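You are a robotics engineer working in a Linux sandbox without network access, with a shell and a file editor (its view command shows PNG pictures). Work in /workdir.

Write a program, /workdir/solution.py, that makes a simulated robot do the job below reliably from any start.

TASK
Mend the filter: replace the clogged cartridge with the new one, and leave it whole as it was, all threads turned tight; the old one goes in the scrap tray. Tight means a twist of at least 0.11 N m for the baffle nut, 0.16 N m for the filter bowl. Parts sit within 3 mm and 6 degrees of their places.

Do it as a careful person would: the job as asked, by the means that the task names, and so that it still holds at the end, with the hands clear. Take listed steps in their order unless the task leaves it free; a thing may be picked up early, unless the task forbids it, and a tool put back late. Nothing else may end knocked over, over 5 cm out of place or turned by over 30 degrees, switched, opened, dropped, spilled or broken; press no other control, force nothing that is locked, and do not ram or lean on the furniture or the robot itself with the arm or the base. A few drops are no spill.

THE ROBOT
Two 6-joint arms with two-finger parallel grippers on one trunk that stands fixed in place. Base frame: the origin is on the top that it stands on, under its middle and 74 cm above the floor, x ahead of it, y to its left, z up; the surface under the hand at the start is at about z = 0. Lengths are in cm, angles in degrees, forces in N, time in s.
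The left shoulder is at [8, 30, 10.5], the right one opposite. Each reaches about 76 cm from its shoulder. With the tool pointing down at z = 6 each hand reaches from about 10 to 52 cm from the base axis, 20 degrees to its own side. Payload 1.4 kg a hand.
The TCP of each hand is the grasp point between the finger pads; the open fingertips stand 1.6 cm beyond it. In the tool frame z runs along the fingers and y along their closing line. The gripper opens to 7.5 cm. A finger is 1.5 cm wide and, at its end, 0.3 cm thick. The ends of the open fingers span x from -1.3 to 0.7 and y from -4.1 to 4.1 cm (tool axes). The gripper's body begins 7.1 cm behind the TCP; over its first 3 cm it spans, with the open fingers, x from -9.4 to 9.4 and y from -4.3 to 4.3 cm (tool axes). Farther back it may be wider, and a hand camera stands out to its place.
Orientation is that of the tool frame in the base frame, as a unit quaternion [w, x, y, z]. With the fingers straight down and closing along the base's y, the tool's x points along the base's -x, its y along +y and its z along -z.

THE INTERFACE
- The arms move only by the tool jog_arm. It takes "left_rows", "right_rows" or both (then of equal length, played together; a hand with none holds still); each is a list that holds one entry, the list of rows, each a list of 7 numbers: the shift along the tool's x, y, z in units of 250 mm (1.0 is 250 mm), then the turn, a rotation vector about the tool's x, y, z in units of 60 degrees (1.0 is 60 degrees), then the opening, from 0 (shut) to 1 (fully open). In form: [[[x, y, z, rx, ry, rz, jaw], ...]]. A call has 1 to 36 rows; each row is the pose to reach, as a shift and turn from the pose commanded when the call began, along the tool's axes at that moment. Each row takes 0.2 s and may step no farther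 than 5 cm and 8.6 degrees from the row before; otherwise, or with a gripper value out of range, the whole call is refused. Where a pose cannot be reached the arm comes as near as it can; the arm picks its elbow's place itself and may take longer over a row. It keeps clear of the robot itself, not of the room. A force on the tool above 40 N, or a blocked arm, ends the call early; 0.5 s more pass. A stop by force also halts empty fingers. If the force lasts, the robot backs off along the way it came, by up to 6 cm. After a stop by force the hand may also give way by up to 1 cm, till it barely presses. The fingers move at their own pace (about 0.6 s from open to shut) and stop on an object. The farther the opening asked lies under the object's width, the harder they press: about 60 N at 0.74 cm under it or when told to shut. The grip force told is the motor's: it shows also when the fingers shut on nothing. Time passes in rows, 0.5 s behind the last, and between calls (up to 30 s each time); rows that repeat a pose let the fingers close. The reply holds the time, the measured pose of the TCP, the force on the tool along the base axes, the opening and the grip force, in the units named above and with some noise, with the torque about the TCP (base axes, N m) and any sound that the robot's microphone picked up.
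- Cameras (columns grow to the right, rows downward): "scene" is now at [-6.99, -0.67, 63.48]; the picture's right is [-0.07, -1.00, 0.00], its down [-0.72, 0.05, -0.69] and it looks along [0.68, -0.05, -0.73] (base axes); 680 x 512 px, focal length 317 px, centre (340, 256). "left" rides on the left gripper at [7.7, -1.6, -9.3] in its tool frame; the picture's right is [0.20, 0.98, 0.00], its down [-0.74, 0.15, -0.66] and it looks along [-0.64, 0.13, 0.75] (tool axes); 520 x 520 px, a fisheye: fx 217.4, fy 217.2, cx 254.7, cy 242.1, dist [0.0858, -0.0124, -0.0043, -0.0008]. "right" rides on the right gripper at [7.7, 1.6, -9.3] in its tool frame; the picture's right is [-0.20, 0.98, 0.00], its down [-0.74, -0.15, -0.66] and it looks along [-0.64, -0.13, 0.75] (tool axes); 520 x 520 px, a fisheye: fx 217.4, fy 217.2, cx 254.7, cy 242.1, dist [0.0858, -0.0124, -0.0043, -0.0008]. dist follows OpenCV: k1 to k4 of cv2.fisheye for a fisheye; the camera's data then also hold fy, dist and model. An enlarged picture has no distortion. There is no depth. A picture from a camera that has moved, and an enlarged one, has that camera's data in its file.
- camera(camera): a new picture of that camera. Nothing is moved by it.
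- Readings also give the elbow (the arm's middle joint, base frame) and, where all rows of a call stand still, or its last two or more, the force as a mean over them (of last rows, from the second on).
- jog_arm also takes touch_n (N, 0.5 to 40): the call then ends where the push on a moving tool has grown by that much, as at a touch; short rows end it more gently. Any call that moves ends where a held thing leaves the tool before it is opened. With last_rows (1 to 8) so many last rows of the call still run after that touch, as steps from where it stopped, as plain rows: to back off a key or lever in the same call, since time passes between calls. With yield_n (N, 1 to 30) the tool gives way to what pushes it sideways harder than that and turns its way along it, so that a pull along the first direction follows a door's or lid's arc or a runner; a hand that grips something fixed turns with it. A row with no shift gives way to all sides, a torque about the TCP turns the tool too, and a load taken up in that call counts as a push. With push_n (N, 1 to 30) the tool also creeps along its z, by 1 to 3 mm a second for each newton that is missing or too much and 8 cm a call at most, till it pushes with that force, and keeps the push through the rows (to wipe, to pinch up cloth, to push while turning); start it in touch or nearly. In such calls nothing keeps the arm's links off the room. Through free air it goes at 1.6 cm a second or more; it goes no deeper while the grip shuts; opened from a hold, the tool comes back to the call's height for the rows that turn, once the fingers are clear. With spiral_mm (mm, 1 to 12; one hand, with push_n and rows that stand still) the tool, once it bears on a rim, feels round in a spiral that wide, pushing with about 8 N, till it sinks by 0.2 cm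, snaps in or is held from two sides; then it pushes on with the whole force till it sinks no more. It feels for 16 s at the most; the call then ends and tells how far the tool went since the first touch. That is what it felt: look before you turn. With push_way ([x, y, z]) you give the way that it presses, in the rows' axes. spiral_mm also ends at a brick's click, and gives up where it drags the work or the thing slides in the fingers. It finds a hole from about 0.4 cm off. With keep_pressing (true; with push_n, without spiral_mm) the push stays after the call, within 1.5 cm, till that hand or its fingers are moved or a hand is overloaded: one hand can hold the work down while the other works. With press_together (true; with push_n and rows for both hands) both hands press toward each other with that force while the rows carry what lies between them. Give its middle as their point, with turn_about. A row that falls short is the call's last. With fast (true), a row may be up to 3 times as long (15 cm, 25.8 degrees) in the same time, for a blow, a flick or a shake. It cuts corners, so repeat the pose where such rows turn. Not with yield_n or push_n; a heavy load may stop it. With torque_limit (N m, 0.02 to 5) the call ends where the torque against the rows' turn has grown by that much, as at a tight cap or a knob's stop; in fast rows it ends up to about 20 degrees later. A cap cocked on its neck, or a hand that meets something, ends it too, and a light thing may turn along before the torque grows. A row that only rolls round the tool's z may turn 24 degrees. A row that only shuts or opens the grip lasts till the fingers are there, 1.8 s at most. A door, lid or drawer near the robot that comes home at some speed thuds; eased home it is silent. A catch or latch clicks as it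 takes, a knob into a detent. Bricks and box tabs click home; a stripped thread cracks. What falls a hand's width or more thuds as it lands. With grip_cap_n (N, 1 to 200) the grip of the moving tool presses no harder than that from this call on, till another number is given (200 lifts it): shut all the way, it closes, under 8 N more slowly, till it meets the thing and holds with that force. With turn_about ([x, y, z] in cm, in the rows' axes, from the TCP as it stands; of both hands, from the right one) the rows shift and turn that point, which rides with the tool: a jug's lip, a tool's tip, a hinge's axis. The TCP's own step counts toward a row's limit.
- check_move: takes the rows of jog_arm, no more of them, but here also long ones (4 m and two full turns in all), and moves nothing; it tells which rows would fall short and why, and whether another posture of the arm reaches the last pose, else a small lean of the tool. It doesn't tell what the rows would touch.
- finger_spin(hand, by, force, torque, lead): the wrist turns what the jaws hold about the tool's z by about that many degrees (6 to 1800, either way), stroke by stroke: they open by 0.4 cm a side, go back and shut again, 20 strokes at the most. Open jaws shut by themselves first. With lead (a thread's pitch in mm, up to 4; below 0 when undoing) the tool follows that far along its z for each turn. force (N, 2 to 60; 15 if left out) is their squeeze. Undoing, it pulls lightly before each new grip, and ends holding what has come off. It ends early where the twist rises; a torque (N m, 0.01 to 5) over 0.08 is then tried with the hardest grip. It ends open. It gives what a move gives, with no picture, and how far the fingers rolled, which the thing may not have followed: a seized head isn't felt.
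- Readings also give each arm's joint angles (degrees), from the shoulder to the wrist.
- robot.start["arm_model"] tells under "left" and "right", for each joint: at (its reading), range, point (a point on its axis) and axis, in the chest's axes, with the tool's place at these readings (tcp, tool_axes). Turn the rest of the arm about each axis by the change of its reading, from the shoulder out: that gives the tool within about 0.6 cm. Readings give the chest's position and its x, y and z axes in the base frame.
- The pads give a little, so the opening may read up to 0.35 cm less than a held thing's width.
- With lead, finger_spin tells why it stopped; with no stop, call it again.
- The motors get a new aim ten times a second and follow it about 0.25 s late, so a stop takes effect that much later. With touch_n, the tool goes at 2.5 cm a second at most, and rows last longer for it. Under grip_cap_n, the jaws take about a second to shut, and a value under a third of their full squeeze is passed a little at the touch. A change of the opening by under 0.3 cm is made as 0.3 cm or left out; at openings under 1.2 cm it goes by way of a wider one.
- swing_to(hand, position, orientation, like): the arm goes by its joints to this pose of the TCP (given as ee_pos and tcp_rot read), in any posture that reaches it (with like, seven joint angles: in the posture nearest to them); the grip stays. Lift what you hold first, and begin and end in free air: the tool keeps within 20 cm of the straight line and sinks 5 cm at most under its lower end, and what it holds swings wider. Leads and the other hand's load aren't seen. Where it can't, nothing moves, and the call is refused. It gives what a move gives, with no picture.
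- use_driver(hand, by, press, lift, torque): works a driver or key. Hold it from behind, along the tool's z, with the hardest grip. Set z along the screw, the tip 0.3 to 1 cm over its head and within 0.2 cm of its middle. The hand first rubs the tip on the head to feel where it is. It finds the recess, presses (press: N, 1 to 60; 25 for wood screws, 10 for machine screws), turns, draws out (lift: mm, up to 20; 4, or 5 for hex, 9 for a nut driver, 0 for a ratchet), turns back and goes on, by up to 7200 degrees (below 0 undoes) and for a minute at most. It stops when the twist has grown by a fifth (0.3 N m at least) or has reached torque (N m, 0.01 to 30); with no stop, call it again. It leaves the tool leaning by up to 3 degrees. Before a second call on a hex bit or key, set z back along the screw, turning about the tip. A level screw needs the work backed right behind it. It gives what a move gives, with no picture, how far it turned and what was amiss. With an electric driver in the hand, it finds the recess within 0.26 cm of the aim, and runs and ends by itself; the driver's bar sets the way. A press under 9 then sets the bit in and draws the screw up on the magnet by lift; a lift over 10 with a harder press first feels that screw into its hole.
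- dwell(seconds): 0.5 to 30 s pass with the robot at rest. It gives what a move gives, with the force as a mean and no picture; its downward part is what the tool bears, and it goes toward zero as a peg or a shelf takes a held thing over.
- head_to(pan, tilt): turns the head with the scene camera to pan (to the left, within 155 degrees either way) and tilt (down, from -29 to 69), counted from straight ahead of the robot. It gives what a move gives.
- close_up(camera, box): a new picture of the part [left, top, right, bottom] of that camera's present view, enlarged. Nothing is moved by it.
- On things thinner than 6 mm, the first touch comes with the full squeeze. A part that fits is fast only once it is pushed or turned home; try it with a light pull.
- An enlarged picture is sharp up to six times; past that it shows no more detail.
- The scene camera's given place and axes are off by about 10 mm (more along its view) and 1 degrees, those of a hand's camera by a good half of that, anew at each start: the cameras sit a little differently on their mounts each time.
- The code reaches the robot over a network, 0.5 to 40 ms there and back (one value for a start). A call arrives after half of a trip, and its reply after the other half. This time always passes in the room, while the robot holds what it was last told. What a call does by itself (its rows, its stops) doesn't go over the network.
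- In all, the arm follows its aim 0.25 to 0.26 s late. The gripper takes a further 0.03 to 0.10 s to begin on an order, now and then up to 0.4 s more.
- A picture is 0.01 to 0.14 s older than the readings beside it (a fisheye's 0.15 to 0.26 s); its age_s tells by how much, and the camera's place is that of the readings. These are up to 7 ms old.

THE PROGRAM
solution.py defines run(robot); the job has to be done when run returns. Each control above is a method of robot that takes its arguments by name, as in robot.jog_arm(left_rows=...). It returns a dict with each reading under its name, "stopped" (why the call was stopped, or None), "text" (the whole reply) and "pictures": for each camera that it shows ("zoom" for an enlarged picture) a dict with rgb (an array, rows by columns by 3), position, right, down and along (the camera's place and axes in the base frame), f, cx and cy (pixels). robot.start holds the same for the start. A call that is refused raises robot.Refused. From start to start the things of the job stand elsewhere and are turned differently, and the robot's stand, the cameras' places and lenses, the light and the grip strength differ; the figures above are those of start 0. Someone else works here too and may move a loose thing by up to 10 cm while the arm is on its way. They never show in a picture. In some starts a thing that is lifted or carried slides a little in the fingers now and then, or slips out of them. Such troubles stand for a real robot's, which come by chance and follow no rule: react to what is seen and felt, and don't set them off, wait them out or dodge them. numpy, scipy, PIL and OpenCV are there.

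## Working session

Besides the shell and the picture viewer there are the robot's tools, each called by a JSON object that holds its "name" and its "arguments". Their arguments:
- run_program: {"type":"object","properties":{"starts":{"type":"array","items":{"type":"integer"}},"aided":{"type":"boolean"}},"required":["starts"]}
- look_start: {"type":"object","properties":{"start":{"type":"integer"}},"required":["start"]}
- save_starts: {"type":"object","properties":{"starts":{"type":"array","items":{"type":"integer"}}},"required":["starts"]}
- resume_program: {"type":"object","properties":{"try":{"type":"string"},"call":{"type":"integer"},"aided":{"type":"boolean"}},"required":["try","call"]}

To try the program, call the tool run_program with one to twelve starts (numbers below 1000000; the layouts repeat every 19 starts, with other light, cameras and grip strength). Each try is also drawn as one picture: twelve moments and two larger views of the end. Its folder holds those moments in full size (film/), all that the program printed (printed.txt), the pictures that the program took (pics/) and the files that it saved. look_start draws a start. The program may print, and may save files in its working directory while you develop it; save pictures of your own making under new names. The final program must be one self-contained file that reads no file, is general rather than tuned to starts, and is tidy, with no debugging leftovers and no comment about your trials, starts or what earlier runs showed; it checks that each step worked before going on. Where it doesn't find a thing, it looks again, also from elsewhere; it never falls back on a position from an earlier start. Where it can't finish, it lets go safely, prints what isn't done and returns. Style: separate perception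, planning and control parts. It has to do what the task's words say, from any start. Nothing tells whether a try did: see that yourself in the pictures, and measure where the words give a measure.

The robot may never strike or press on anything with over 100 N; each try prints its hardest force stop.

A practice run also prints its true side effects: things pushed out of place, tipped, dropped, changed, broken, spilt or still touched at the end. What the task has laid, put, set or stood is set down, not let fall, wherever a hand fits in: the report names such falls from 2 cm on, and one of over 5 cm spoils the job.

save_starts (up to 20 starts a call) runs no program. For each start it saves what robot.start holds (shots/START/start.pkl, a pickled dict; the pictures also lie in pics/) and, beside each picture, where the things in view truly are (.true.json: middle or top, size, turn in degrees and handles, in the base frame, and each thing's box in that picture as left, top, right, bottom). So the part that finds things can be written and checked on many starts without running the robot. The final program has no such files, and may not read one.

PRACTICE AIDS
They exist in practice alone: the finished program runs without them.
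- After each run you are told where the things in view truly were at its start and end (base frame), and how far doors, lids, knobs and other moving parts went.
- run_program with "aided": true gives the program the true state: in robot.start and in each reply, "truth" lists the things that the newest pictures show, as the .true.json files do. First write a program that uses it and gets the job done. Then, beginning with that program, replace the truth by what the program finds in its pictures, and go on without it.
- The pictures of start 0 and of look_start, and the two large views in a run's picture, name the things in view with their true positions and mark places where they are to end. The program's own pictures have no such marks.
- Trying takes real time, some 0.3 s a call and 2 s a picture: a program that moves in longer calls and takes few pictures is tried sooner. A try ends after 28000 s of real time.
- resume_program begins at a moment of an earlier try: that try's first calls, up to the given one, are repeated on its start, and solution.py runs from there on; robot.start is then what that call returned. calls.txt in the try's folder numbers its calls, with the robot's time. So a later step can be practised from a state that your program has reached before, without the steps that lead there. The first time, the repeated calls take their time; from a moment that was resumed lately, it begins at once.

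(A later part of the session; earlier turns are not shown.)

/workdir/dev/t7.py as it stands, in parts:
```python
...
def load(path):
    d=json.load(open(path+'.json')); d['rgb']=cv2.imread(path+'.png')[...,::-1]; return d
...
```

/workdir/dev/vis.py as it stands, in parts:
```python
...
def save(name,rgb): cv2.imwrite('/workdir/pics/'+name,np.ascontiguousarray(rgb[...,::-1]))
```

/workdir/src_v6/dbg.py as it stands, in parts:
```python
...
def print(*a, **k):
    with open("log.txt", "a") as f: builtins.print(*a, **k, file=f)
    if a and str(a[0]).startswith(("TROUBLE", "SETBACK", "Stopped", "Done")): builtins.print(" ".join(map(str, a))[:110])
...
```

View /workdir/runs/038_start133/film.png

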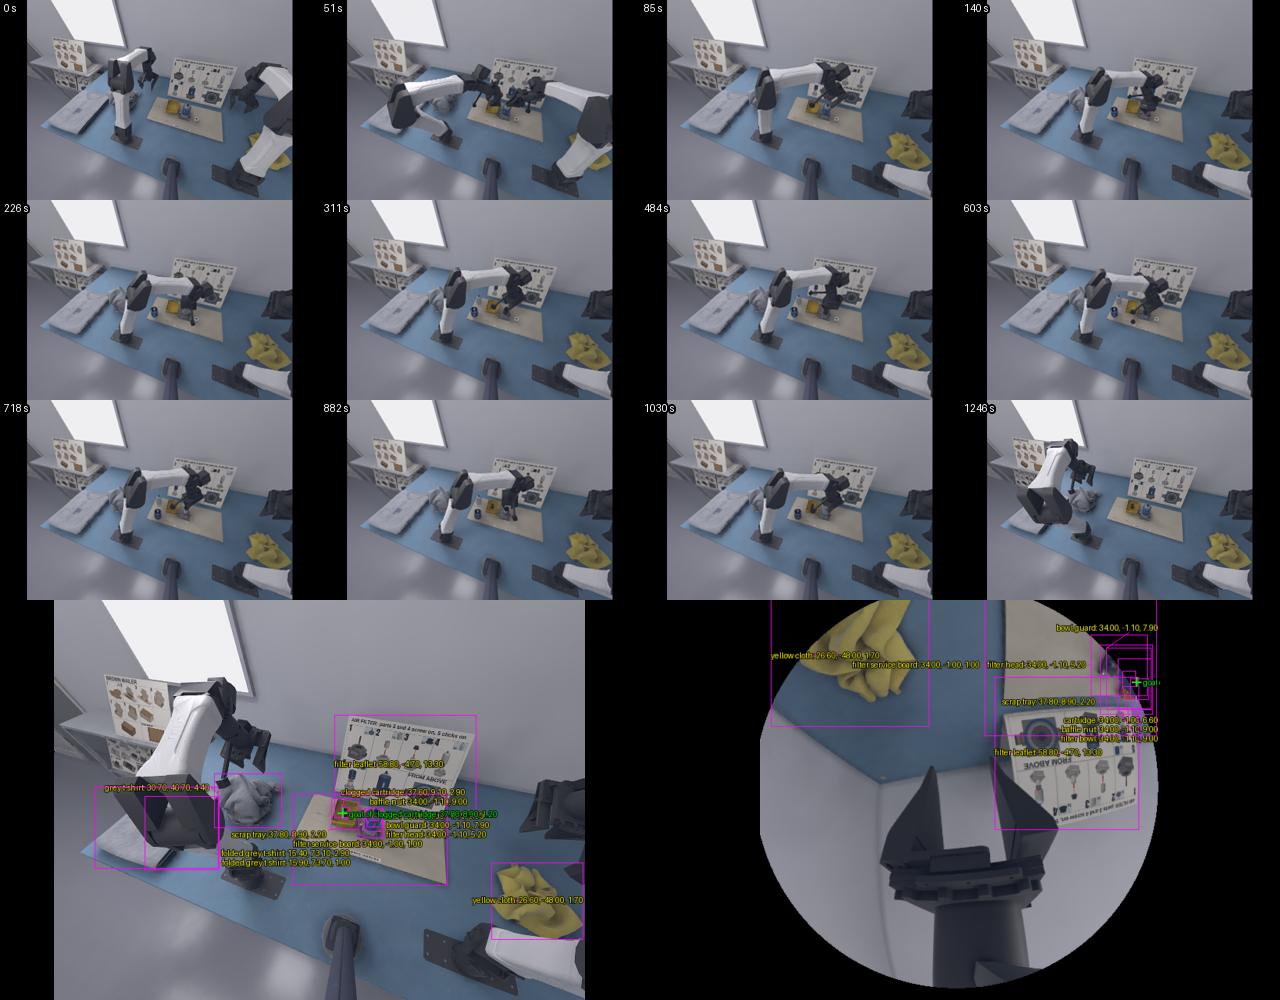

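```bash
cd /workdir; ls runs/038_start133 runs/038_start133/film; ls runs/038_start133/pics | wc -l; head -30 runs/038_start133/calls.txt | cut -c1-220; cat runs/038_start133/printed.txt; cat dev/over.sh dev/sum.sh; cat src/dbg* | head -120
```

```text
runs/038_start133:
calls.txt
film
film.png
pics
printed.txt
solution.py

runs/038_start133/film:
00_0s.png
01_51s.png
02_85s.png
03_140s.png
04_226s.png
05_311s.png
06_484s.png
07_603s.png
08_718s.png
09_882s.png
10_1030s.png
11_1246s.png
196
1 2.7 s jog_arm
2 4.6 s jog_arm
3 4.6 s close_up
4 7.5 s jog_arm
5 7.6 s camera
6 10.2 s jog_arm
7 10.2 s camera
8 12.9 s jog_arm
9 14.8 s jog_arm
10 14.8 s close_up
11 19.3 s jog_arm
12 22.4 s jog_arm
13 22.4 s camera
14 24.7 s jog_arm
15 24.7 s camera
16 31.5 s jog_arm
17 37.3 s jog_arm
18 37.3 s camera
19 39.0 s jog_arm
20 39.0 s camera
21 41.5 s jog_arm
22 41.5 s camera
23 42.9 s jog_arm
24 45.0 s jog_arm
25 50.8 s jog_arm
26 50.8 s camera
27 52.5 s jog_arm
28 52.5 s camera
29 56.0 s jog_arm
30 56.0 s camera
Done: the filter is mended.
#!/bin/bash
for d in /workdir/runs/$1*; do echo "$(basename $d) $(grep -E '^(PULL|CLICK|TIGHT)' $d/log.txt | sed -E 's/filter |baffle |stroke |TIGHT |drag //g; s/ True//' | tr '\n' ';') seats: $(grep SEAT $d/log.txt | awk '{print $3}' | uniq -c | awk '{printf "%s ",$1}') slides: $(grep HOLD $d/log.txt | awk '$4<-0.22{printf "%s%s ",$3,$4}') low: $(grep HOLD $d/log.txt | awk '$6<0.3{printf "%s%s ",$3,$6}') search: $(grep -c SEARCH $d/log.txt) setb: $(grep -c SETBACK $d/log.txt) $(grep 'STEP end' $d/log.txt | awk '{print $3}')"; done
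#!/bin/bash
for d in /workdir/runs/$1*; do echo "== $(basename $d)"; grep -E "$2" $d/log.txt | cut -c1-${3:-170}; done


import pickle, time, builtins
def print(*a, **k):
    with open("log.txt", "a") as f: builtins.print(*a, **k, file=f)
    if a and str(a[0]).startswith(("TROUBLE", "SETBACK", "Stopped", "Done")): builtins.print(" ".join(map(str, a))[:110])
def debug_end(job):
    pass
LOG = []
NAMES = {"new cartridge": "cartridge"}
DBG = dict(link=None, verbose=True)
def debug(*a):
    print(*a)
def show(step):
    return "[%.2f %.2f %.2f|%.1f %.1f %.1f]" % (*step[:3], *np.degrees(step[3:]))
def show_pose(m):
    yaw = yaw_of(m)
    t = rotation(np.radians(-yaw) * UP) @ m[:3, 2]
    return "[%.2f %.2f %.2f y%.0f l%.0f s%.0f]" % (*m[:3, 3], yaw, np.degrees(np.arcsin(t[0])), np.degrees(np.arcsin(t[1])))
def true_thing(name):
    link = DBG["link"]
    tr = link.readings.get("truth") or []
    c = next((t["centre"] for t in tr if t["name"] == "filter service board"), None)
    if c is not None: link.origin = np.array([c[0], c[1], 0])
    for t in tr:
        if t["name"] == NAMES.get(name, name) and "centre" in t:
            return np.array(t["centre"]) - link.origin, t
def true_text(thing, place):
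    t = true_thing(thing.name)
    if not t: return ""
    return "ERR %s y%s t%s" % ((transform(place, [0, 0, thing.height / 2]) - t[0]).round(2), t[1]["yaw"], t[1]["tilt"])
def extras(reply):
    keep = [l for l in reply["text"].split("\n") if not l.startswith(("left_", "right_", "chest", "head pan", "left joints", "right joints", "t:", "stops so far"))]
    return " / ".join(keep).replace("the force on the tool changed by as much as was asked", "TOUCH").split("; the commanded")[0] + "".join(" !" + l for l in keep if "heard" in l)
def debug_play(h, poses, reply, options):
    f = reply.get(h.side + "_mean force", h.reading("ft_force"))
    print("  ", h.side[0], "t%.0f" % reply["t"], len(poses), show_pose(h.pose()), "lag", show(difference(h.read_pose(), poses[-1])), "F %.0f %.0f %.1f" % tuple(f), "Tz", h.reading("torque")[2], "w", h.reading("gripper_width"), "%.0f" % h.reading("finger_force"), extras(reply)[:200], "IN " + true_text(h.load, h.pose() @ h.hold) if h.load else "")
def debug_fix(h, tool, cov):
    print("  fix", h.side[0], "FAILED" if cov is None else show(difference(tool, h.pose())) + " sd %.2f" % np.sqrt(np.trace(cov[:3, :3])))
def record(name, job, view, **more):
    h = job.active
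    LOG.append(dict(name=name, rgb=view.rgb, focal=view.focal, centre=view.centre, dist=view.dist, cam=view.pose, hidden=np.packbits(view.hidden), colour=view.board_colour, truth=job.link.readings.get("truth"), origin=getattr(job.link, "origin", None), t=job.link.readings["t"], **more))
    with open("log.pkl", "ab") as f: pickle.dump(LOG.pop(), f)
def debug_fit(what, job, thing, place, score, view):
    print(" ", what.upper(), thing.name, place[:3, 3].round(2), "score %.2f" % score, true_text(thing, place))
    record(what, job, view, part=thing.name, place=place, score=score)
def debug_hold(view, part, expected, place, score):
    print("  HOLD", part.name, "%.2f" % (place - expected)[2, 3], "score %.2f" % score, "expected", true_text(part, expected))
    record("hold", DBG["job"], view, part=part.name, place=place, score=score, expected=expected)
def debug_rise(job, rise):
    t = true_thing("filter head")
    print("  RISE %.2f" % rise, t[0].round(2) if t else "")
def debug_seat(job, hand, offset, yaw, rest):
    back = upright((0, 0, 0), -yaw)
    print("  SEAT", hand.load.name, transform(back, offset)[:2].round(2), "at", transform(back, hand.foot())[:2].round(2), "above rest %.2f" % (hand.foot()[2] - rest), true_text(hand.load, hand.pose() @ hand.hold))
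def debug_begin(job):
    DBG["link"] = job.link; DBG["job"] = job; true_thing("x")
def debug_step(job, what, part):
    t = true_thing("filter head")
    print("STEP", what, part.name if part else "", "t%.0f" % job.link.readings["t"], "cpu %.0f" % time.process_time(), "head", (t[0].round(2), t[1]["yaw"], t[1]["tilt"]) if t else "")
def debug_trouble(job, trouble, word):
    print(word, trouble, "t%.0f" % job.link.readings["t"])
    if not job.hands: return
    for v in ([job.active.view()] if job.active else []) + [job.scene_view()]:
        record("trouble", job, v, part="")
    for n in ("bowl guard", "filter bowl", "baffle nut", "cartridge", "clogged cartridge", "filter head", "scrap tray"):
        t = true_thing(n)
        if t: print("  TRUE", n, t[0].round(1), t[1]["yaw"], t[1]["tilt"])
```

```bash
cd /workdir; python3 - <<'P'
import json,glob,numpy as np
for run in ("runs/038_start133",):
    fs=sorted(glob.glob(run+"/pics/*.json"))
    print(len(fs), json.load(open(fs[5])).keys())
    for f in fs:
        j=json.load(open(f))
        if "position" not in j: continue
        r=np.array(j["right"]); 
        print(f.split("/")[-1][:-5], np.round(j["position"],0), "yaw %.0f"%np.degrees(np.arctan2(r[0],-r[1])), end=" | ")
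P
```

```text
98 dict_keys(['position', 'right', 'down', 'along', 'f', 'cx', 'cy', 'fy', 'dist', 'model', 'age_s'])
000_left [32. 28. 22.] yaw -168 | 000_right [ 32. -28.  22.] yaw 168 | 000_scene [-8.  3. 63.] yaw 19 | 003_zoom [ 25. -28.  28.] yaw 173 | 006_right [ 11. -15.  25.] yaw 168 | 008_right [ 18. -17.  26.] yaw -170 | 012_zoom [25. 28. 28.] yaw -175 | 016_left [11. 12. 25.] yaw -170 | 019_left [18. 15. 25.] yaw 172 | 024_right [ 39. -18.  15.] yaw -75 | 026_right [ 38. -14.  11.] yaw -73 | 028_right [ 37. -12.   9.] yaw -73 | 034_left [26. 16. 16.] yaw 117 | 036_left [27. 13. 12.] yaw 115 | 039_left [28.  9.  8.] yaw 116 | 059_left [25.  7. 21.] yaw 141 | 061_left [25.  6. 21.] yaw 142 | 065_left [25.  6. 14.] yaw 142 | 072_left [25.  6. 14.] yaw 141 | 075_left [25.  6. 15.] yaw 141 | 077_left [25.  7. 24.] yaw 141 | 078_scene [-8.  3. 63.] yaw 19 | 081_left [17. 17. 14.] yaw -166 | 090_left [17. 17. 14.] yaw -165 | 093_left [25.  6. 21.] yaw 142 | 095_left [25.  6. 21.] yaw 141 | 099_left [25.  6. 13.] yaw 141 | 104_left [36. 10. 13.] yaw 82 | 113_left [23. -5. 13.] yaw -159 | 116_left [36. 10. 13.] yaw 82 | 147_left [36. 10. 13.] yaw 82 | 152_left [23. -5. 14.] yaw -159 | 155_left [36. 10. 13.] yaw 82 | 174_left [25.  6. 14.] yaw 141 | 176_left [25.  6. 15.] yaw 141 | 178_left [25.  6. 19.] yaw 141 | 179_scene [-8.  3. 63.] yaw 19 | 182_left [30. 27. 14.] yaw 142 | 190_left [30. 28. 17.] yaw 142 | 193_left [26.  6. 19.] yaw 142 | 195_left [26.  6. 18.] yaw 142 | 198_left [26.  6. 17.] yaw 142 | 202_left [36. 10. 16.] yaw 83 | 208_left [24. -5. 17.] yaw -158 | 211_left [36. 10. 16.] yaw 83 | 236_left [36. 10. 17.] yaw 83 | 241_left [24. -5. 17.] yaw -158 | 244_left [36. 10. 17.] yaw 83 | 268_left [36. 10. 17.] yaw 83 | 272_left [24. -5. 17.] yaw -158 | 276_left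 [36. 10. 17.] yaw 83 | 300_left [36. 10. 17.] yaw 83 | 306_left [24. -5. 17.] yaw -158 | 309_left [36. 10. 17.] yaw 83 | 317_left [26.  6. 17.] yaw 142 | 319_left [26.  6. 18.] yaw 142 | 321_left [26.  6. 19.] yaw 142 | 322_scene [-8.  3. 63.] yaw 19 | 324_left [18. 13. 11.] yaw 141 | 335_left [18. 13. 11.] yaw 141 | 337_left [26.  6. 18.] yaw 142 | 339_left [26.  6. 18.] yaw 142 | 344_left [26.  6. 14.] yaw 143 | 349_left [26.  6. 14.] yaw 142 | 351_left [26.  6. 15.] yaw 142 | 353_left [26.  6. 19.] yaw 142 | 354_scene [-8.  3. 63.] yaw 19 | 356_left [32. 18. 13.] yaw 127 | 357_left [32. 18. 13.] yaw 127 | 365_left [32. 18. 13.] yaw 127 | 368_right [ 27. -18.  13.] yaw -120 | 370_right [ 27. -18.  13.] yaw -119 | 378_right [26. -8. 22.] yaw -142 | 380_right [26. -7. 19.] yaw -143 | 398_right [26. -7. 18.] yaw -142 | 401_left [18. 13. 11.] yaw 141 | 403_left [18. 13. 11.] yaw 141 | 411_left [26.  6. 20.] yaw 142 | 413_left [26.  6. 19.] yaw 143 | 437_left [36. 10. 17.] yaw 83 | 440_left [24. -5. 17.] yaw -158 | 468_left [24. -5. 17.] yaw -158 | 498_left [24. -5. 17.] yaw -158 | 531_left [28.  8. 18.] yaw 127 | 533_left [28. 22. 19.] yaw 173 | 535_left [28. 22. 19.] yaw 173 | 542_left [26.  6. 25.] yaw 142 | 544_left [26.  6. 21.] yaw 142 | 560_left [35.  9. 15.] yaw 83 | 563_left [24. -5. 15.] yaw -159 | 593_left [24. -5. 15.] yaw -158 | 625_left [27.  7. 22.] yaw 129 | 627_left [17. 17. 14.] yaw -166 | 629_left [18. 24. 14.] yaw 143 | 631_left [18. 24. 14.] yaw 143 | 638_left [25.  6. 27.] yaw 142 | 640_left [25.  6. 24.] yaw 142 | 666_left [25.  6. 21.] yaw 143 | 
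```

```bash
cd /workdir/runs/038_start133/pics; python3 - <<'P'
from PIL import Image, ImageDraw
names=["059_left","090_left","627_left","631_left","640_left","666_left"]
W=520
im=Image.new("RGB",(3*W,2*W))
for k,n in enumerate(names):
    p=Image.open(n+".png").convert("RGB")
    ImageDraw.Draw(p).text((5,5),n,fill=(255,255,0))
    im.paste(p,((k%3)*W,(k//3)*W))
im.save("/workdir/pics/g133.png")
P
```

```text
(no output)
```

View /workdir/pics/g133.png

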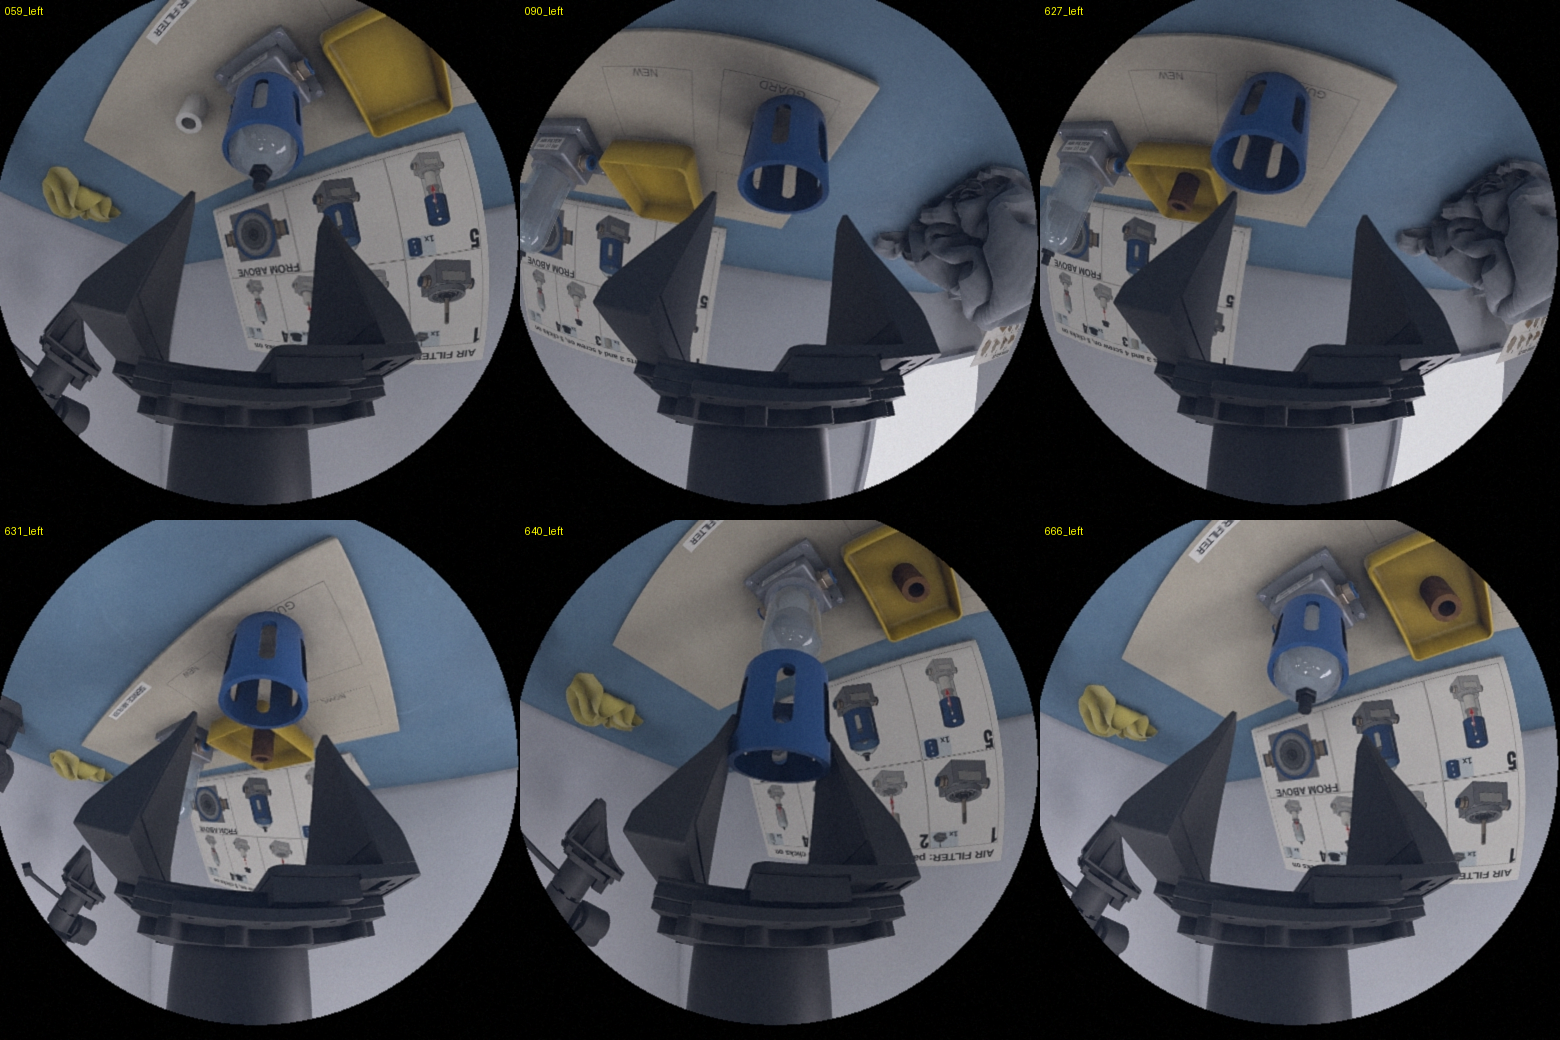

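```bash
cd /workdir; python3 - <<'P'
import json,glob,numpy as np
for run in ("runs/038_start126","runs/038_start127"):
    print(run)
    fs=sorted(glob.glob(run+"/pics/*.json"))
    for f in fs[55:]:
        j=json.load(open(f))
        r=np.array(j["right"]); 
        print(f.split("/")[-1][:-5], np.round(j["position"],1), "%.0f"%np.degrees(np.arctan2(r[0],-r[1])), end=" | ")
    print()
    L=[l.split() for l in open(run+"/calls.txt")]
    print(" ".join("%s:%s%.1f"%(l[0],l[3][0],float(l[1])-float(p[1])) for p,l in zip(L[345:520],L[346:520])))
P
```

```text
runs/038_start126
315_left [24.1 18.  18.3] 159 | 318_left [24.1 18.  19.2] 159 | 319_scene [-7.  -1.5 63.6] -10 | 321_left [19.7  6.2 11.2] 131 | 331_left [19.4  6.1 10.8] 131 | 333_left [24.  17.9 18.3] 159 | 335_left [24.3 17.8 18.3] 159 | 337_left [24.2 17.9 13.9] 159 | 340_left [24.3 17.8 13.8] 159 | 342_left [24.3 17.8 14.8] 159 | 344_left [24.3 17.9 19.4] 159 | 345_scene [-7.  -1.5 63.6] -10 | 347_left [27.6 -5.  13.6] -173 | 348_left [27.6 -5.  13.6] -173 | 361_left [28.7 -5.  13. ] -173 | 363_left [27.9 16.8 13.2] 97 | 365_left [28.  16.9 13.2] 97 | 372_left [24.3 17.9 21.9] 159 | 374_left [24.2 17.9 19.3] 159 | 393_left [24.3 17.8 17.9] 159 | 395_left [19.4  6.1 11.4] 131 | 397_left [19.4  6.  11.3] 131 | 406_left [24.2 17.9 19.8] 159 | 408_left [24.2 17.8 18.8] 159 | 440_left [24.1 17.8 18.8] 159 | 463_left [32.8 24.3 17.4] 99 | 466_left [25.4  7.2 17.2] -142 | 496_left [25.4  7.4 17. ] -142 | 527_left [25.3  7.4 16.7] -142 | 558_left [25.3 20.  18.6] 147 | 560_left [30.4 31.8 18.8] -161 | 562_left [30.4 31.9 18.8] -161 | 572_left [24.2 17.9 25.1] 159 | 574_left [24.3 17.8 21.1] 159 | 587_left [32.8 24.4 15.3] 99 | 590_left [25.6  7.5 14.9] -142 | 619_left [25.5  7.6 14.7] -142 | 647_left [24.7 18.7 22.5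] 155 | 649_left [23.  27.3 15.4] -175 | 652_left [23.  27.1 15.3] -174 | 658_left [24.5 17.8 28.6] 159 | 660_left [24.5 17.9 25.4] 159 | 692_left [24.4 17.8 22.4] 159 | 
347:c0.1 348:j1.7 349:c0.1 350:j1.4 351:j1.1 352:j1.8 353:j1.1 354:j1.1 355:j2.0 356:j1.4 357:j4.2 358:c0.0 359:j1.6 360:c0.0 361:j1.4 362:j1.1 363:j1.6 364:j1.6 365:j1.5 366:j1.6 367:j1.5 368:j1.4 369:j1.1 370:j1.2 371:j1.2 372:j1.1 373:j1.6 374:j1.5 375:j1.6 376:j1.5 377:j1.4 378:j1.5 379:j1.6 380:j1.6 381:j1.3 382:j1.2 383:j1.1 384:j1.2 385:j1.5 386:j1.6 387:j1.5 388:j1.6 389:j1.3 390:j1.2 391:c0.0 392:j1.4 393:j1.2 394:j1.1 395:j1.5 396:j1.6 397:j1.6 398:j1.5 399:j1.6 400:j1.5 401:j1.4 402:j1.1 403:j1.2 404:j1.1 405:j1.2 406:j1.6 407:j1.5 408:j1.6 409:j1.5 410:j1.6 411:j1.5 412:j3.2 413:c0.0 414:j1.1 415:j4.6 416:c0.0 417:j1.4 418:j1.1 419:j1.2 420:j2.0 421:j6.2 422:j0.9 423:j4.6 424:j1.8 425:j5.8 426:j1.0 427:j4.6 428:j1.9 429:j5.4 430:j1.0 431:j4.6 432:j1.9 433:j6.7 434:j0.9 435:j4.6 436:j1.8 437:j6.6 438:j0.9 439:j4.6 440:j2.0 441:j4.6 442:j0.9 443:j4.7 444:c0.0 445:j1.4 446:j1.2 447:j1.1 448:j1.1 449:j2.0 450:j5.4 451:j1.0 452:j4.6 453:j1.7 454:j5.4 455:j1.0 456:j4.6 457:j2.1 458:j6.2 459:j1.0 460:j4.6 461:j1.9 462:j5.5 463:j0.9 464:j4.6 465:j2.0 466:j5.4 467:j0.9 468:j4.6 469:j2.0 470:j6.2 471:j0.9 472:j4.6 473:c0.1 474:j1.4 475:j1.7 476:j5.4 477:j1.0 478:j4.6 479:j1.7 480:j5.9 481:j0.9 482:j4.6 483:j2.2 484:j5.4 485:j0.9 486:j4.6 487:j1.8 488:j6.6 489:j1.4 490:j4.6 491:j1.9 492:j5.4 493:j1.0 494:j4.6 495:j2.1 496:j3.6 497:j1.2 498:j1.1 499:j1.2 500:j1.1 501:j1.0 502:j1.3 503:c0.1 504:j4.8 505:c0.1 506:j1.8 507:c0.0 508:j4.5 509:j1.1 510:j1.2 511:j1.1 512:j1.2 513:j1.9 514:j1.4 515:j5.1 516:c0.0 517:j2.1 518:c0.0 519:j1.4 520:j3.0
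runs/038_start127
313_left [23.2 16.9 18.1] 164 | 315_left [23.2 16.9 19.1] 164 | 316_scene [-8.6  2.4 61.9] 18 | 318_left [29.6 22.6 11.3] -178 | 325_left [29.4 22.5 10.8] -178 | 327_left [23.3 16.5 18.1] 165 | 329_left [23.4 16.6 18.2] 165 | 331_left [23.3 16.6 13.8] 165 | 338_left [23.4 16.6 13.8] 165 | 340_left [23.5 16.5 14.8] 165 | 342_left [23.4 16.6 19.3] 165 | 343_scene [-8.6  2.4 61.9] 18 | 345_left [26.9 -3.9 13.9] 178 | 346_left [26.9 -3.9 13.9] 178 | 355_left [27.8 -4.1 13.5] 178 | 357_left [28.8 30.8 13. ] 116 | 359_left [28.6 31.  12.9] 116 | 367_left [23.4 16.7 21.6] 164 | 369_left [23.3 16.5 19.4] 165 | 386_left [23.4 16.5 18. ] 165 | 389_left [29.5 22.6 10.9] -179 | 391_left [29.5 22.6 10.8] -179 | 400_left [23.1 16.6 20. ] 165 | 402_left [23.2 16.5 19.3] 165 | 446_left [31.1 23.9 17.6] 105 | 449_left [25.5  6.  17.6] -135 | 477_left [25.6  5.9 17.4] -136 | 504_left [25.5  5.9 17.2] -136 | 542_left [24.6 19.3 18.3] 149 | 544_left [17.1  9.3 19.1] 143 | 546_left [17.2  9.1 18.9] 144 | 557_left [23.4 16.6 25. ] 165 | 559_left [23.5 16.5 21. ] 165 | 577_left [31.2 23.7 15.2] 105 | 580_left [25.6  6.  15.3] -136 | 608_left [25.6  5.9 15.2] -135 | 634_left [23.9 17.6 22.2] 158 | 636_left [23.9 29.2 14.1] -166 | 638_left [23.9 29.1 13.9] -166 | 644_left [22.8 17.  27. ] 164 | 646_left [22.8 17.  24. ] 164 | 684_left [22.5 17.2 21.1] 163 | 
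347:j1.1 348:j1.1 349:j1.1 350:j1.1 351:j1.8 352:j1.3 353:j3.9 354:c0.0 355:j1.3 356:c0.0 357:j1.3 358:j1.2 359:j1.1 360:j1.1 361:j1.3 362:j1.6 363:j1.5 364:j1.5 365:j1.5 366:j1.6 367:j1.3 368:j1.1 369:j1.1 370:j1.2 371:j1.1 372:j1.5 373:j1.5 374:j1.6 375:j1.3 376:j1.1 377:j1.1 378:j1.1 379:j1.2 380:j1.5 381:j1.5 382:j1.5 383:j1.6 384:j1.3 385:j1.1 386:j1.1 387:j1.1 388:j1.6 389:j1.5 390:j1.5 391:j1.6 392:j1.5 393:j1.5 394:j1.5 395:j1.6 396:j1.5 397:j3.5 398:c0.0 399:j1.1 400:j4.6 401:c0.0 402:j1.3 403:j1.7 404:j6.2 405:j0.9 406:j4.6 407:j1.7 408:j7.0 409:j0.9 410:j4.6 411:j1.7 412:j5.8 413:j0.9 414:j4.6 415:j1.7 416:j7.0 417:j0.9 418:j4.6 419:j1.7 420:j5.8 421:j0.9 422:j4.6 423:j1.5 424:j6.6 425:j0.9 426:j4.6 427:c0.1 428:j1.3 429:j1.7 430:j6.2 431:j0.9 432:j4.6 433:j1.5 434:j5.4 435:j0.9 436:j4.6 437:j1.5 438:j6.6 439:j0.9 440:j4.6 441:j1.5 442:j6.6 443:j0.9 444:j4.6 445:j1.5 446:j4.6 447:j0.9 448:j4.6 449:j1.7 450:j7.4 451:j0.9 452:j4.6 453:c0.0 454:j1.3 455:j1.2 456:j1.1 457:j1.7 458:j6.2 459:j0.9 460:j4.6 461:j1.5 462:j6.6 463:j0.9 464:j4.6 465:j1.5 466:j6.2 467:j0.9 468:j4.6 469:j1.5 470:j6.2 471:j0.9 472:j4.6 473:j1.5 474:j7.0 475:j0.9 476:j4.6 477:j1.5 478:j4.3 479:j1.1 480:j1.1 481:j1.1 482:j1.1 483:j1.2 484:j1.1 485:j1.1 486:j1.1 487:j0.9 488:j1.4 489:c0.0 490:j3.6 491:c0.0 492:j1.8 493:c0.0 494:j1.4 495:j1.1 496:j4.2 497:j1.1 498:j1.1 499:j1.2 500:j1.1 501:j1.5 502:j1.3 503:j4.3 504:c0.0 505:j2.2 506:c0.0 507:j1.4 508:j1.1 509:j1.2 510:j1.1 511:j2.9 512:j1.6 513:j1.5 514:j1.5 515:j1.5 516:j1.5 517:j1.6 518:j1.5 519:j1.5 520:j1.6
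```

```bash
cd /workdir; cat > solution.py <<'P'
def run(robot):
    s = robot.start
    print("at resume:", s["left_torque"], s["left_gripper_width"], s["left_finger_force"], s["left_ee_pos"])
    r = robot.dwell(seconds=1)
    print("after 1 s:", r["left_torque"], r["left_gripper_width"])
    r = robot.jog_arm(left_rows=[[[0, 0, 0, 0, 0, 0, 0.65]] * 3])
    print("opened:", r["left_torque"], r["left_gripper_width"])
    r = robot.camera(camera="left")
    print([t for t in r.get("truth", []) if t["name"] in ("baffle nut", "cartridge", "filter head")])
P
```

```text
(no output)
```

{"name": "resume_program", "arguments": {"try": "038_start126", "call": 500, "aided": true}}

```text
start 126: the program ran to its end; ended at 1026 s after 3 calls; force stops 0; side effects: none; picture: runs/039_start126/film.png
truly, at the start (base frame, cm): cartridge middle [29.0, 6.7, 2.5], turned -6.0 degrees; baffle nut middle [34.0, 14.0, 9.0], turned -90.0 degrees; filter bowl middle [34.0, 14.0, 9.0], turned -90.0 degrees; bowl guard middle [34.0, 14.0, 7.9], turned -90.0 degrees; clogged cartridge middle [34.0, 14.0, 6.6], turned -90.0 degrees; scrap tray top [38.5, -3.5, 1.2], turned -90.0 degrees; yellow cloth middle [26.6, -33.0, 1.7], its own corners [[36.7, -30.4, 0.8], [34.6, -38.5, 0.1], [21.4, -36.5, 0.1], [21.7, -22.9, 0.1]], 29% lying open; filter head middle [34.0, 14.0, 5.2], turned -90.0 degrees; filter service board middle [34.0, 14.0, 1.0], turned -90.0 degrees; filter leaflet middle [59.9, 19.2, 13.3], turned -96.0 degrees; scrap tray middle [38.5, -3.5, 2.2], turned -90.0 degrees; grey t-shirt middle [30.7, 61.7, 4.4], its own corners (two of the hem, then the upper outer ends) [[31.6, 52.3, 0.4], [28.8, 62.7, 0.2], [43.6, 53.6, 1.2], [24.8, 54.8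, 0.1]], the middle of its top edge [34.0, 72.7, 0.4], 12% lying open
truly, at the end (base frame, cm): cartridge middle [34.0, 14.0, 6.6], turned 49.0 degrees; baffle nut middle [34.0, 14.0, 9.0], turned 64.0 degrees; filter bowl middle [40.5, 35.0, 5.5], turned 127.0 degrees; bowl guard middle [33.5, 28.0, 3.7], turned -62.0 degrees; clogged cartridge middle [39.4, -3.6, 2.9], turned -63.0 degrees; scrap tray top [38.5, -3.5, 1.2], turned -90.0 degrees; filter head middle [34.0, 14.0, 5.2], turned -91.0 degrees; filter service board middle [34.0, 14.0, 1.0], turned -90.0 degrees; scrap tray middle [38.5, -3.5, 2.2], turned -90.0 degrees; yellow cloth middle [26.6, -33.0, 1.7], its own corners [[36.7, -30.4, 0.8], [34.6, -38.5, 0.1], [21.4, -36.5, 0.1], [21.7, -22.9, 0.1]], 29% lying open; filter leaflet middle [59.9, 19.2, 13.3], turned -96.0 degrees
at resume: [-0.04, -0.11, 0.27] 2.34 29.2 [34.16, 13.81, 10.66]
after 1 s: [-0.01, -0.11, 0.26] 2.34
opened: [-0.04, -0.05, 0.08] 4.85
[{'name': 'cartridge', 'centre': [34.0, 14.0, 6.6], 'size': [2.6, 2.6, 3.4], 'yaw': 49.0, 'tilt': 0, 'foot_top_z': [4.9, 8.3]}, {'name': 'baffle nut', 'centre': [34.0, 14.0, 9.0], 'size': [3.2, 3.2, 1.5], 'yaw': 64.0, 'tilt': 0, 'foot_top_z': [8.3, 9.8]}, {'name': 'filter head', 'centre': [34.0, 14.0, 5.2], 'size': [8.0, 5.2, 8.7], 'yaw': -91.0, 'tilt': 0, 'foot_top_z': [0.8, 9.5]}]
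```

```bash
cd /workdir; cat > solution.py <<'P'
def run(robot):
    s = robot.start
    print("at resume:", s["t"], s["left_torque"], s["left_gripper_width"], s["left_ee_pos"])
    r = robot.camera(camera="scene")
    print([(t["name"], t["centre"], t["yaw"]) for t in r.get("truth", []) if "centre" in t and "yaw" in t])
P
tail -3 runs/038_start126/calls.txt
```

```text
632 1275.7 s jog_arm
633 1275.7 s camera
634 1280.8 s jog_arm
```

{"name": "resume_program", "arguments": {"try": "038_start126", "call": 633, "aided": true}}

```text
start 126: the program ran to its end; ended at 1276 s after 1 calls; force stops 0; side effects: none; picture: runs/040_start126/film.png
truly, at the start (base frame, cm): cartridge middle [29.0, 6.7, 2.5], turned -6.0 degrees; baffle nut middle [34.0, 14.0, 9.0], turned -90.0 degrees; filter bowl middle [34.0, 14.0, 9.0], turned -90.0 degrees; bowl guard middle [34.0, 14.0, 7.9], turned -90.0 degrees; clogged cartridge middle [34.0, 14.0, 6.6], turned -90.0 degrees; scrap tray top [38.5, -3.5, 1.2], turned -90.0 degrees; yellow cloth middle [26.6, -33.0, 1.7], its own corners [[36.7, -30.4, 0.8], [34.6, -38.5, 0.1], [21.4, -36.5, 0.1], [21.7, -22.9, 0.1]], 29% lying open; filter head middle [34.0, 14.0, 5.2], turned -90.0 degrees; filter service board middle [34.0, 14.0, 1.0], turned -90.0 degrees; filter leaflet middle [59.9, 19.2, 13.3], turned -96.0 degrees; scrap tray middle [38.5, -3.5, 2.2], turned -90.0 degrees; grey t-shirt middle [30.7, 61.7, 4.4], its own corners (two of the hem, then the upper outer ends) [[31.6, 52.3, 0.4], [28.8, 62.7, 0.2], [43.6, 53.6, 1.2], [24.8, 54.8, 0.1]], the middle of its top edge [34.0, 72.7, 0.4], 12% lying open
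truly, at the end (base frame, cm): cartridge middle [34.1, 14.0, 6.6], turned 52.0 degrees; baffle nut middle [34.0, 14.0, 9.1], turned 91.0 degrees; filter bowl middle [34.0, 14.0, 9.0], turned 86.0 degrees; bowl guard middle [34.0, 14.0, 7.9], turned -89.0 degrees; clogged cartridge middle [39.4, -3.5, 2.9], turned -63.0 degrees; scrap tray top [38.5, -3.5, 1.2], turned -90.0 degrees; filter head middle [34.0, 14.0, 5.2], turned -91.0 degrees; filter service board middle [34.0, 14.0, 1.0], turned -90.0 degrees; yellow cloth middle [26.6, -33.0, 1.7], its own corners [[36.7, -30.4, 0.8], [34.6, -38.5, 0.1], [21.4, -36.5, 0.1], [21.7, -22.9, 0.1]], 29% lying open; scrap tray middle [38.5, -3.5, 2.2], turned -90.0 degrees; filter leaflet middle [59.9, 19.2, 13.3], turned -96.0 degrees
at resume: 1275.7 [0.0, 0.03, 0.0] 7.29 [34.32, 13.75, 16.34]
[('cartridge', [34.1, 14.0, 6.6], 52.0), ('baffle nut', [34.0, 14.0, 9.1], 91.0), ('filter bowl', [34.0, 14.0, 9.0], 86.0), ('bowl guard', [34.0, 14.0, 7.9], -89.0), ('clogged cartridge', [39.4, -3.5, 2.9], -63.0), ('filter head', [34.0, 14.0, 5.2], -91.0), ('filter service board', [34.0, 14.0, 1.0], -90.0), ('scrap tray', [38.5, -3.5, 2.2], -90.0), ('filter leaflet', [59.9, 19.2, 13.3], -96.0)]
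```

```bash
cd /workdir; cp dev/solution_v6_final.py solution.py; cat > dev/t60.py <<'P'
import pickle,glob,sys,numpy as np
def load(f):
    with open(f,"rb") as h:
        while True:
            try: yield pickle.load(h)
            except EOFError: return
for d in sorted(sum([glob.glob("/workdir/runs/%s*"%a) for a in sys.argv[1:]],[])):
    out=[];last=None
    try: recs=list((r["t"],r["name"],r["part"],r["truth"]) for r in load(d+"/log.pkl"))
    except FileNotFoundError: continue
    steps=[l.split() for l in open(d+"/log.txt") if l.startswith("STEP")]
    tb=[float(next(w for w in s if w[0]=="t" and w[1:].isdigit())[1:]) for s in steps if "bowl" in s and "filter" in s and "put_on" in s]
    if not tb: continue
    for t,name,part,tr in recs:
        if t<tb[0]-3 or not tr: continue
        g={x["name"]:x for x in tr}
        v=tuple((g[n]["yaw"] if n in g else None) for n in ("baffle nut","filter bowl"))
        if v[0] is not None and v[0]!=last:
            out.append("t+%.0f %s/%s nut %s"%(t-tb[0],name,part.split()[-1] if part else "",v[0])); last=v[0]
    print(d.split("/")[-1], " | ".join(out))
P
python3 dev/t60.py 036 035 034 032
```

```text
032_start19 t+0 confirm/nut nut 81.0 | t+53 confirm/bowl nut 82.0 | t+133 confirm/bowl nut 81.0 | t+240 confirm/guard nut 82.0
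032_start20 t+-0 confirm/nut nut 77.0 | t+241 confirm/guard nut 78.0
032_start21 t+0 confirm/nut nut -114.0
032_start22 t+0 confirm/nut nut 80.0 | t+239 confirm/guard nut 81.0
032_start24 t+-0 confirm/nut nut 74.0
032_start25 t+0 confirm/nut nut -26.0 | t+231 confirm/guard nut -25.0
032_start26 t+-0 confirm/nut nut -21.0 | t+46 confirm/bowl nut -20.0 | t+126 confirm/bowl nut -21.0
032_start31 t+-0 confirm/nut nut 160.0
032_start32 t+-0 confirm/nut nut 67.0
032_start33 t+-0 confirm/nut nut 58.0
032_start36 t+-0 confirm/nut nut 73.0 | t+48 confirm/bowl nut 74.0 | t+122 confirm/bowl nut 73.0 | t+218 confirm/guard nut 74.0
034_start23 t+-0 confirm/nut nut 69.0 | t+459 confirm/guard nut 70.0
034_start39 t+0 confirm/nut nut -37.0
034_start50 t+-0 confirm/nut nut 67.0 | t+51 confirm/bowl nut 68.0 | t+127 confirm/bowl nut 67.0 | t+247 confirm/guard nut 68.0
034_start51 t+-0 confirm/nut nut 75.0
034_start52 t+0 confirm/nut nut -32.0 | t+52 confirm/bowl nut -20.0
034_start53 t+-0 confirm/nut nut 29.0 | t+50 confirm/bowl nut 107.0
034_start55 t+-0 confirm/nut nut 57.0
034_start56 t+0 confirm/nut nut 87.0
034_start57 t+0 confirm/nut nut 76.0 | t+49 confirm/bowl nut 77.0
034_start58 t+0 confirm/nut nut 77.0
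035_start23 t+0 confirm/nut nut 12.0 | t+55 confirm/bowl nut 13.0 | t+137 confirm/bowl nut 12.0
035_start39 t+-0 confirm/nut nut 82.0
035_start54 t+-0 confirm/nut nut 89.0 | t+61 confirm/bowl nut 90.0 | t+190 confirm/bowl nut 89.0 | t+253 confirm/guard nut 90.0
035_start59 t+0 confirm/nut nut 62.0 | t+56 confirm/bowl nut 63.0 | t+133 confirm/bowl nut 62.0 | t+253 confirm/guard nut 63.0
035_start60 t+-0 confirm/nut nut 78.0 | t+129 confirm/bowl nut 79.0 | t+177 confirm/bowl nut 78.0 | t+229 hold/guard nut 79.0
035_start61 t+-0 confirm/nut nut 83.0 | t+50 confirm/bowl nut 86.0 | t+136 confirm/bowl nut 85.0 | t+256 confirm/guard nut 86.0
035_start62 t+0 confirm/nut nut 73.0 | t+78 confirm/bowl nut 74.0 | t+152 confirm/bowl nut 73.0
035_start65 t+0 confirm/nut nut 68.0
035_start66 t+-0 confirm/nut nut 76.0 | t+52 confirm/bowl nut 77.0 | t+128 confirm/bowl nut 76.0 | t+232 confirm/guard nut 77.0
035_start67 t+-0 confirm/nut nut 64.0
036_start63 t+-0 confirm/nut nut 82.0 | t+249 confirm/guard nut 83.0
036_start64 t+-0 confirm/nut nut 62.0 | t+48 confirm/bowl nut 63.0 | t+124 confirm/bowl nut 62.0 | t+240 confirm/guard nut 63.0
036_start67 t+0 confirm/nut nut 82.0 | t+131 confirm/bowl nut 83.0 | t+180 confirm/bowl nut 82.0 | t+244 confirm/guard nut 83.0
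036_start68 t+0 confirm/nut nut 74.0
036_start69 t+0 confirm/nut nut 71.0 | t+101 confirm/bowl nut 72.0 | t+184 confirm/bowl nut 71.0
036_start70 t+0 confirm/nut nut 71.0
036_start71 t+0 confirm/nut nut 81.0
036_start72 t+0 confirm/nut nut 84.0
036_start73 t+-0 confirm/nut nut 87.0 | t+238 confirm/guard nut 88.0
036_start74 t+0 confirm/nut nut 65.0 | t+140 confirm/bowl nut 66.0 | t+189 confirm/bowl nut 65.0
036_start75 t+-0 confirm/nut nut 82.0 | t+53 confirm/bowl nut 83.0 | t+179 confirm/bowl nut 82.0 | t+232 confirm/guard nut 83.0
036_start76 t+0 confirm/nut nut 78.0
```

```bash
cd /workdir; python3 - <<'P'
L=[l.split() for l in open("runs/038_start126/calls.txt")]
print(" ".join("%s:%s%.1f"%(l[0],l[3][0],float(l[1])-float(p[1])) for p,l in zip(L[494:],L[495:])))
P
ls runs | cut -d_ -f1 | uniq -c | tail -15
```

```text
496:j3.6 497:j1.2 498:j1.1 499:j1.2 500:j1.1 501:j1.0 502:j1.3 503:c0.1 504:j4.8 505:c0.1 506:j1.8 507:c0.0 508:j4.5 509:j1.1 510:j1.2 511:j1.1 512:j1.2 513:j1.9 514:j1.4 515:j5.1 516:c0.0 517:j2.1 518:c0.0 519:j1.4 520:j3.0 521:j1.6 522:j1.5 523:j1.6 524:j1.5 525:j1.6 526:j1.6 527:j1.5 528:j1.6 529:j1.5 530:j4.0 531:c0.0 532:j1.5 533:j4.6 534:c0.1 535:j1.4 536:j1.2 537:j1.5 538:j5.8 539:j0.8 540:j4.6 541:j1.5 542:j5.5 543:j0.9 544:j4.6 545:j1.4 546:j5.8 547:j0.9 548:j4.7 549:j1.5 550:j6.2 551:j1.0 552:j4.6 553:j1.3 554:j5.8 555:j1.0 556:j4.6 557:j1.5 558:j5.5 559:j0.9 560:j4.6 561:c0.0 562:j1.5 563:j1.2 564:j1.3 565:j4.6 566:j1.0 567:j4.6 568:j1.5 569:j5.8 570:j1.0 571:j4.6 572:j1.5 573:j3.2 574:j1.2 575:j1.1 576:j1.2 577:j1.1 578:j1.1 579:j1.2 580:j1.2 581:j1.1 582:j1.2 583:j1.1 584:j1.2 585:j1.1 586:j1.2 587:j1.1 588:j2.4 589:c0.0 590:j4.2 591:c0.0 592:j1.8 593:c0.1 594:j2.8 595:j1.1 596:j1.7 597:j1.4 598:j4.5 599:c0.0 600:j2.0 601:c0.1 602:j1.3 603:j2.5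 604:j1.5 605:j1.6 606:j1.4 607:j1.1 608:j1.1 609:j1.2 610:j1.1 611:j1.1 612:j1.6 613:j1.5 614:j1.6 615:j3.0 616:j1.5 617:j1.6 618:j1.5 619:j1.6 620:j1.5 621:j1.6 622:j1.6 623:j1.5 624:j1.6 625:j0.7 626:j1.2 627:j1.1 628:j1.1 629:j1.2 630:j2.1 631:j1.0 632:j2.2 633:c0.0 634:j5.1
      8 026
      1 027
      1 028
      1 029
      1 030
     12 031
     12 032
     12 033
     12 034
     12 035
     12 036
     12 037
     12 038
      1 039
      1 040
```

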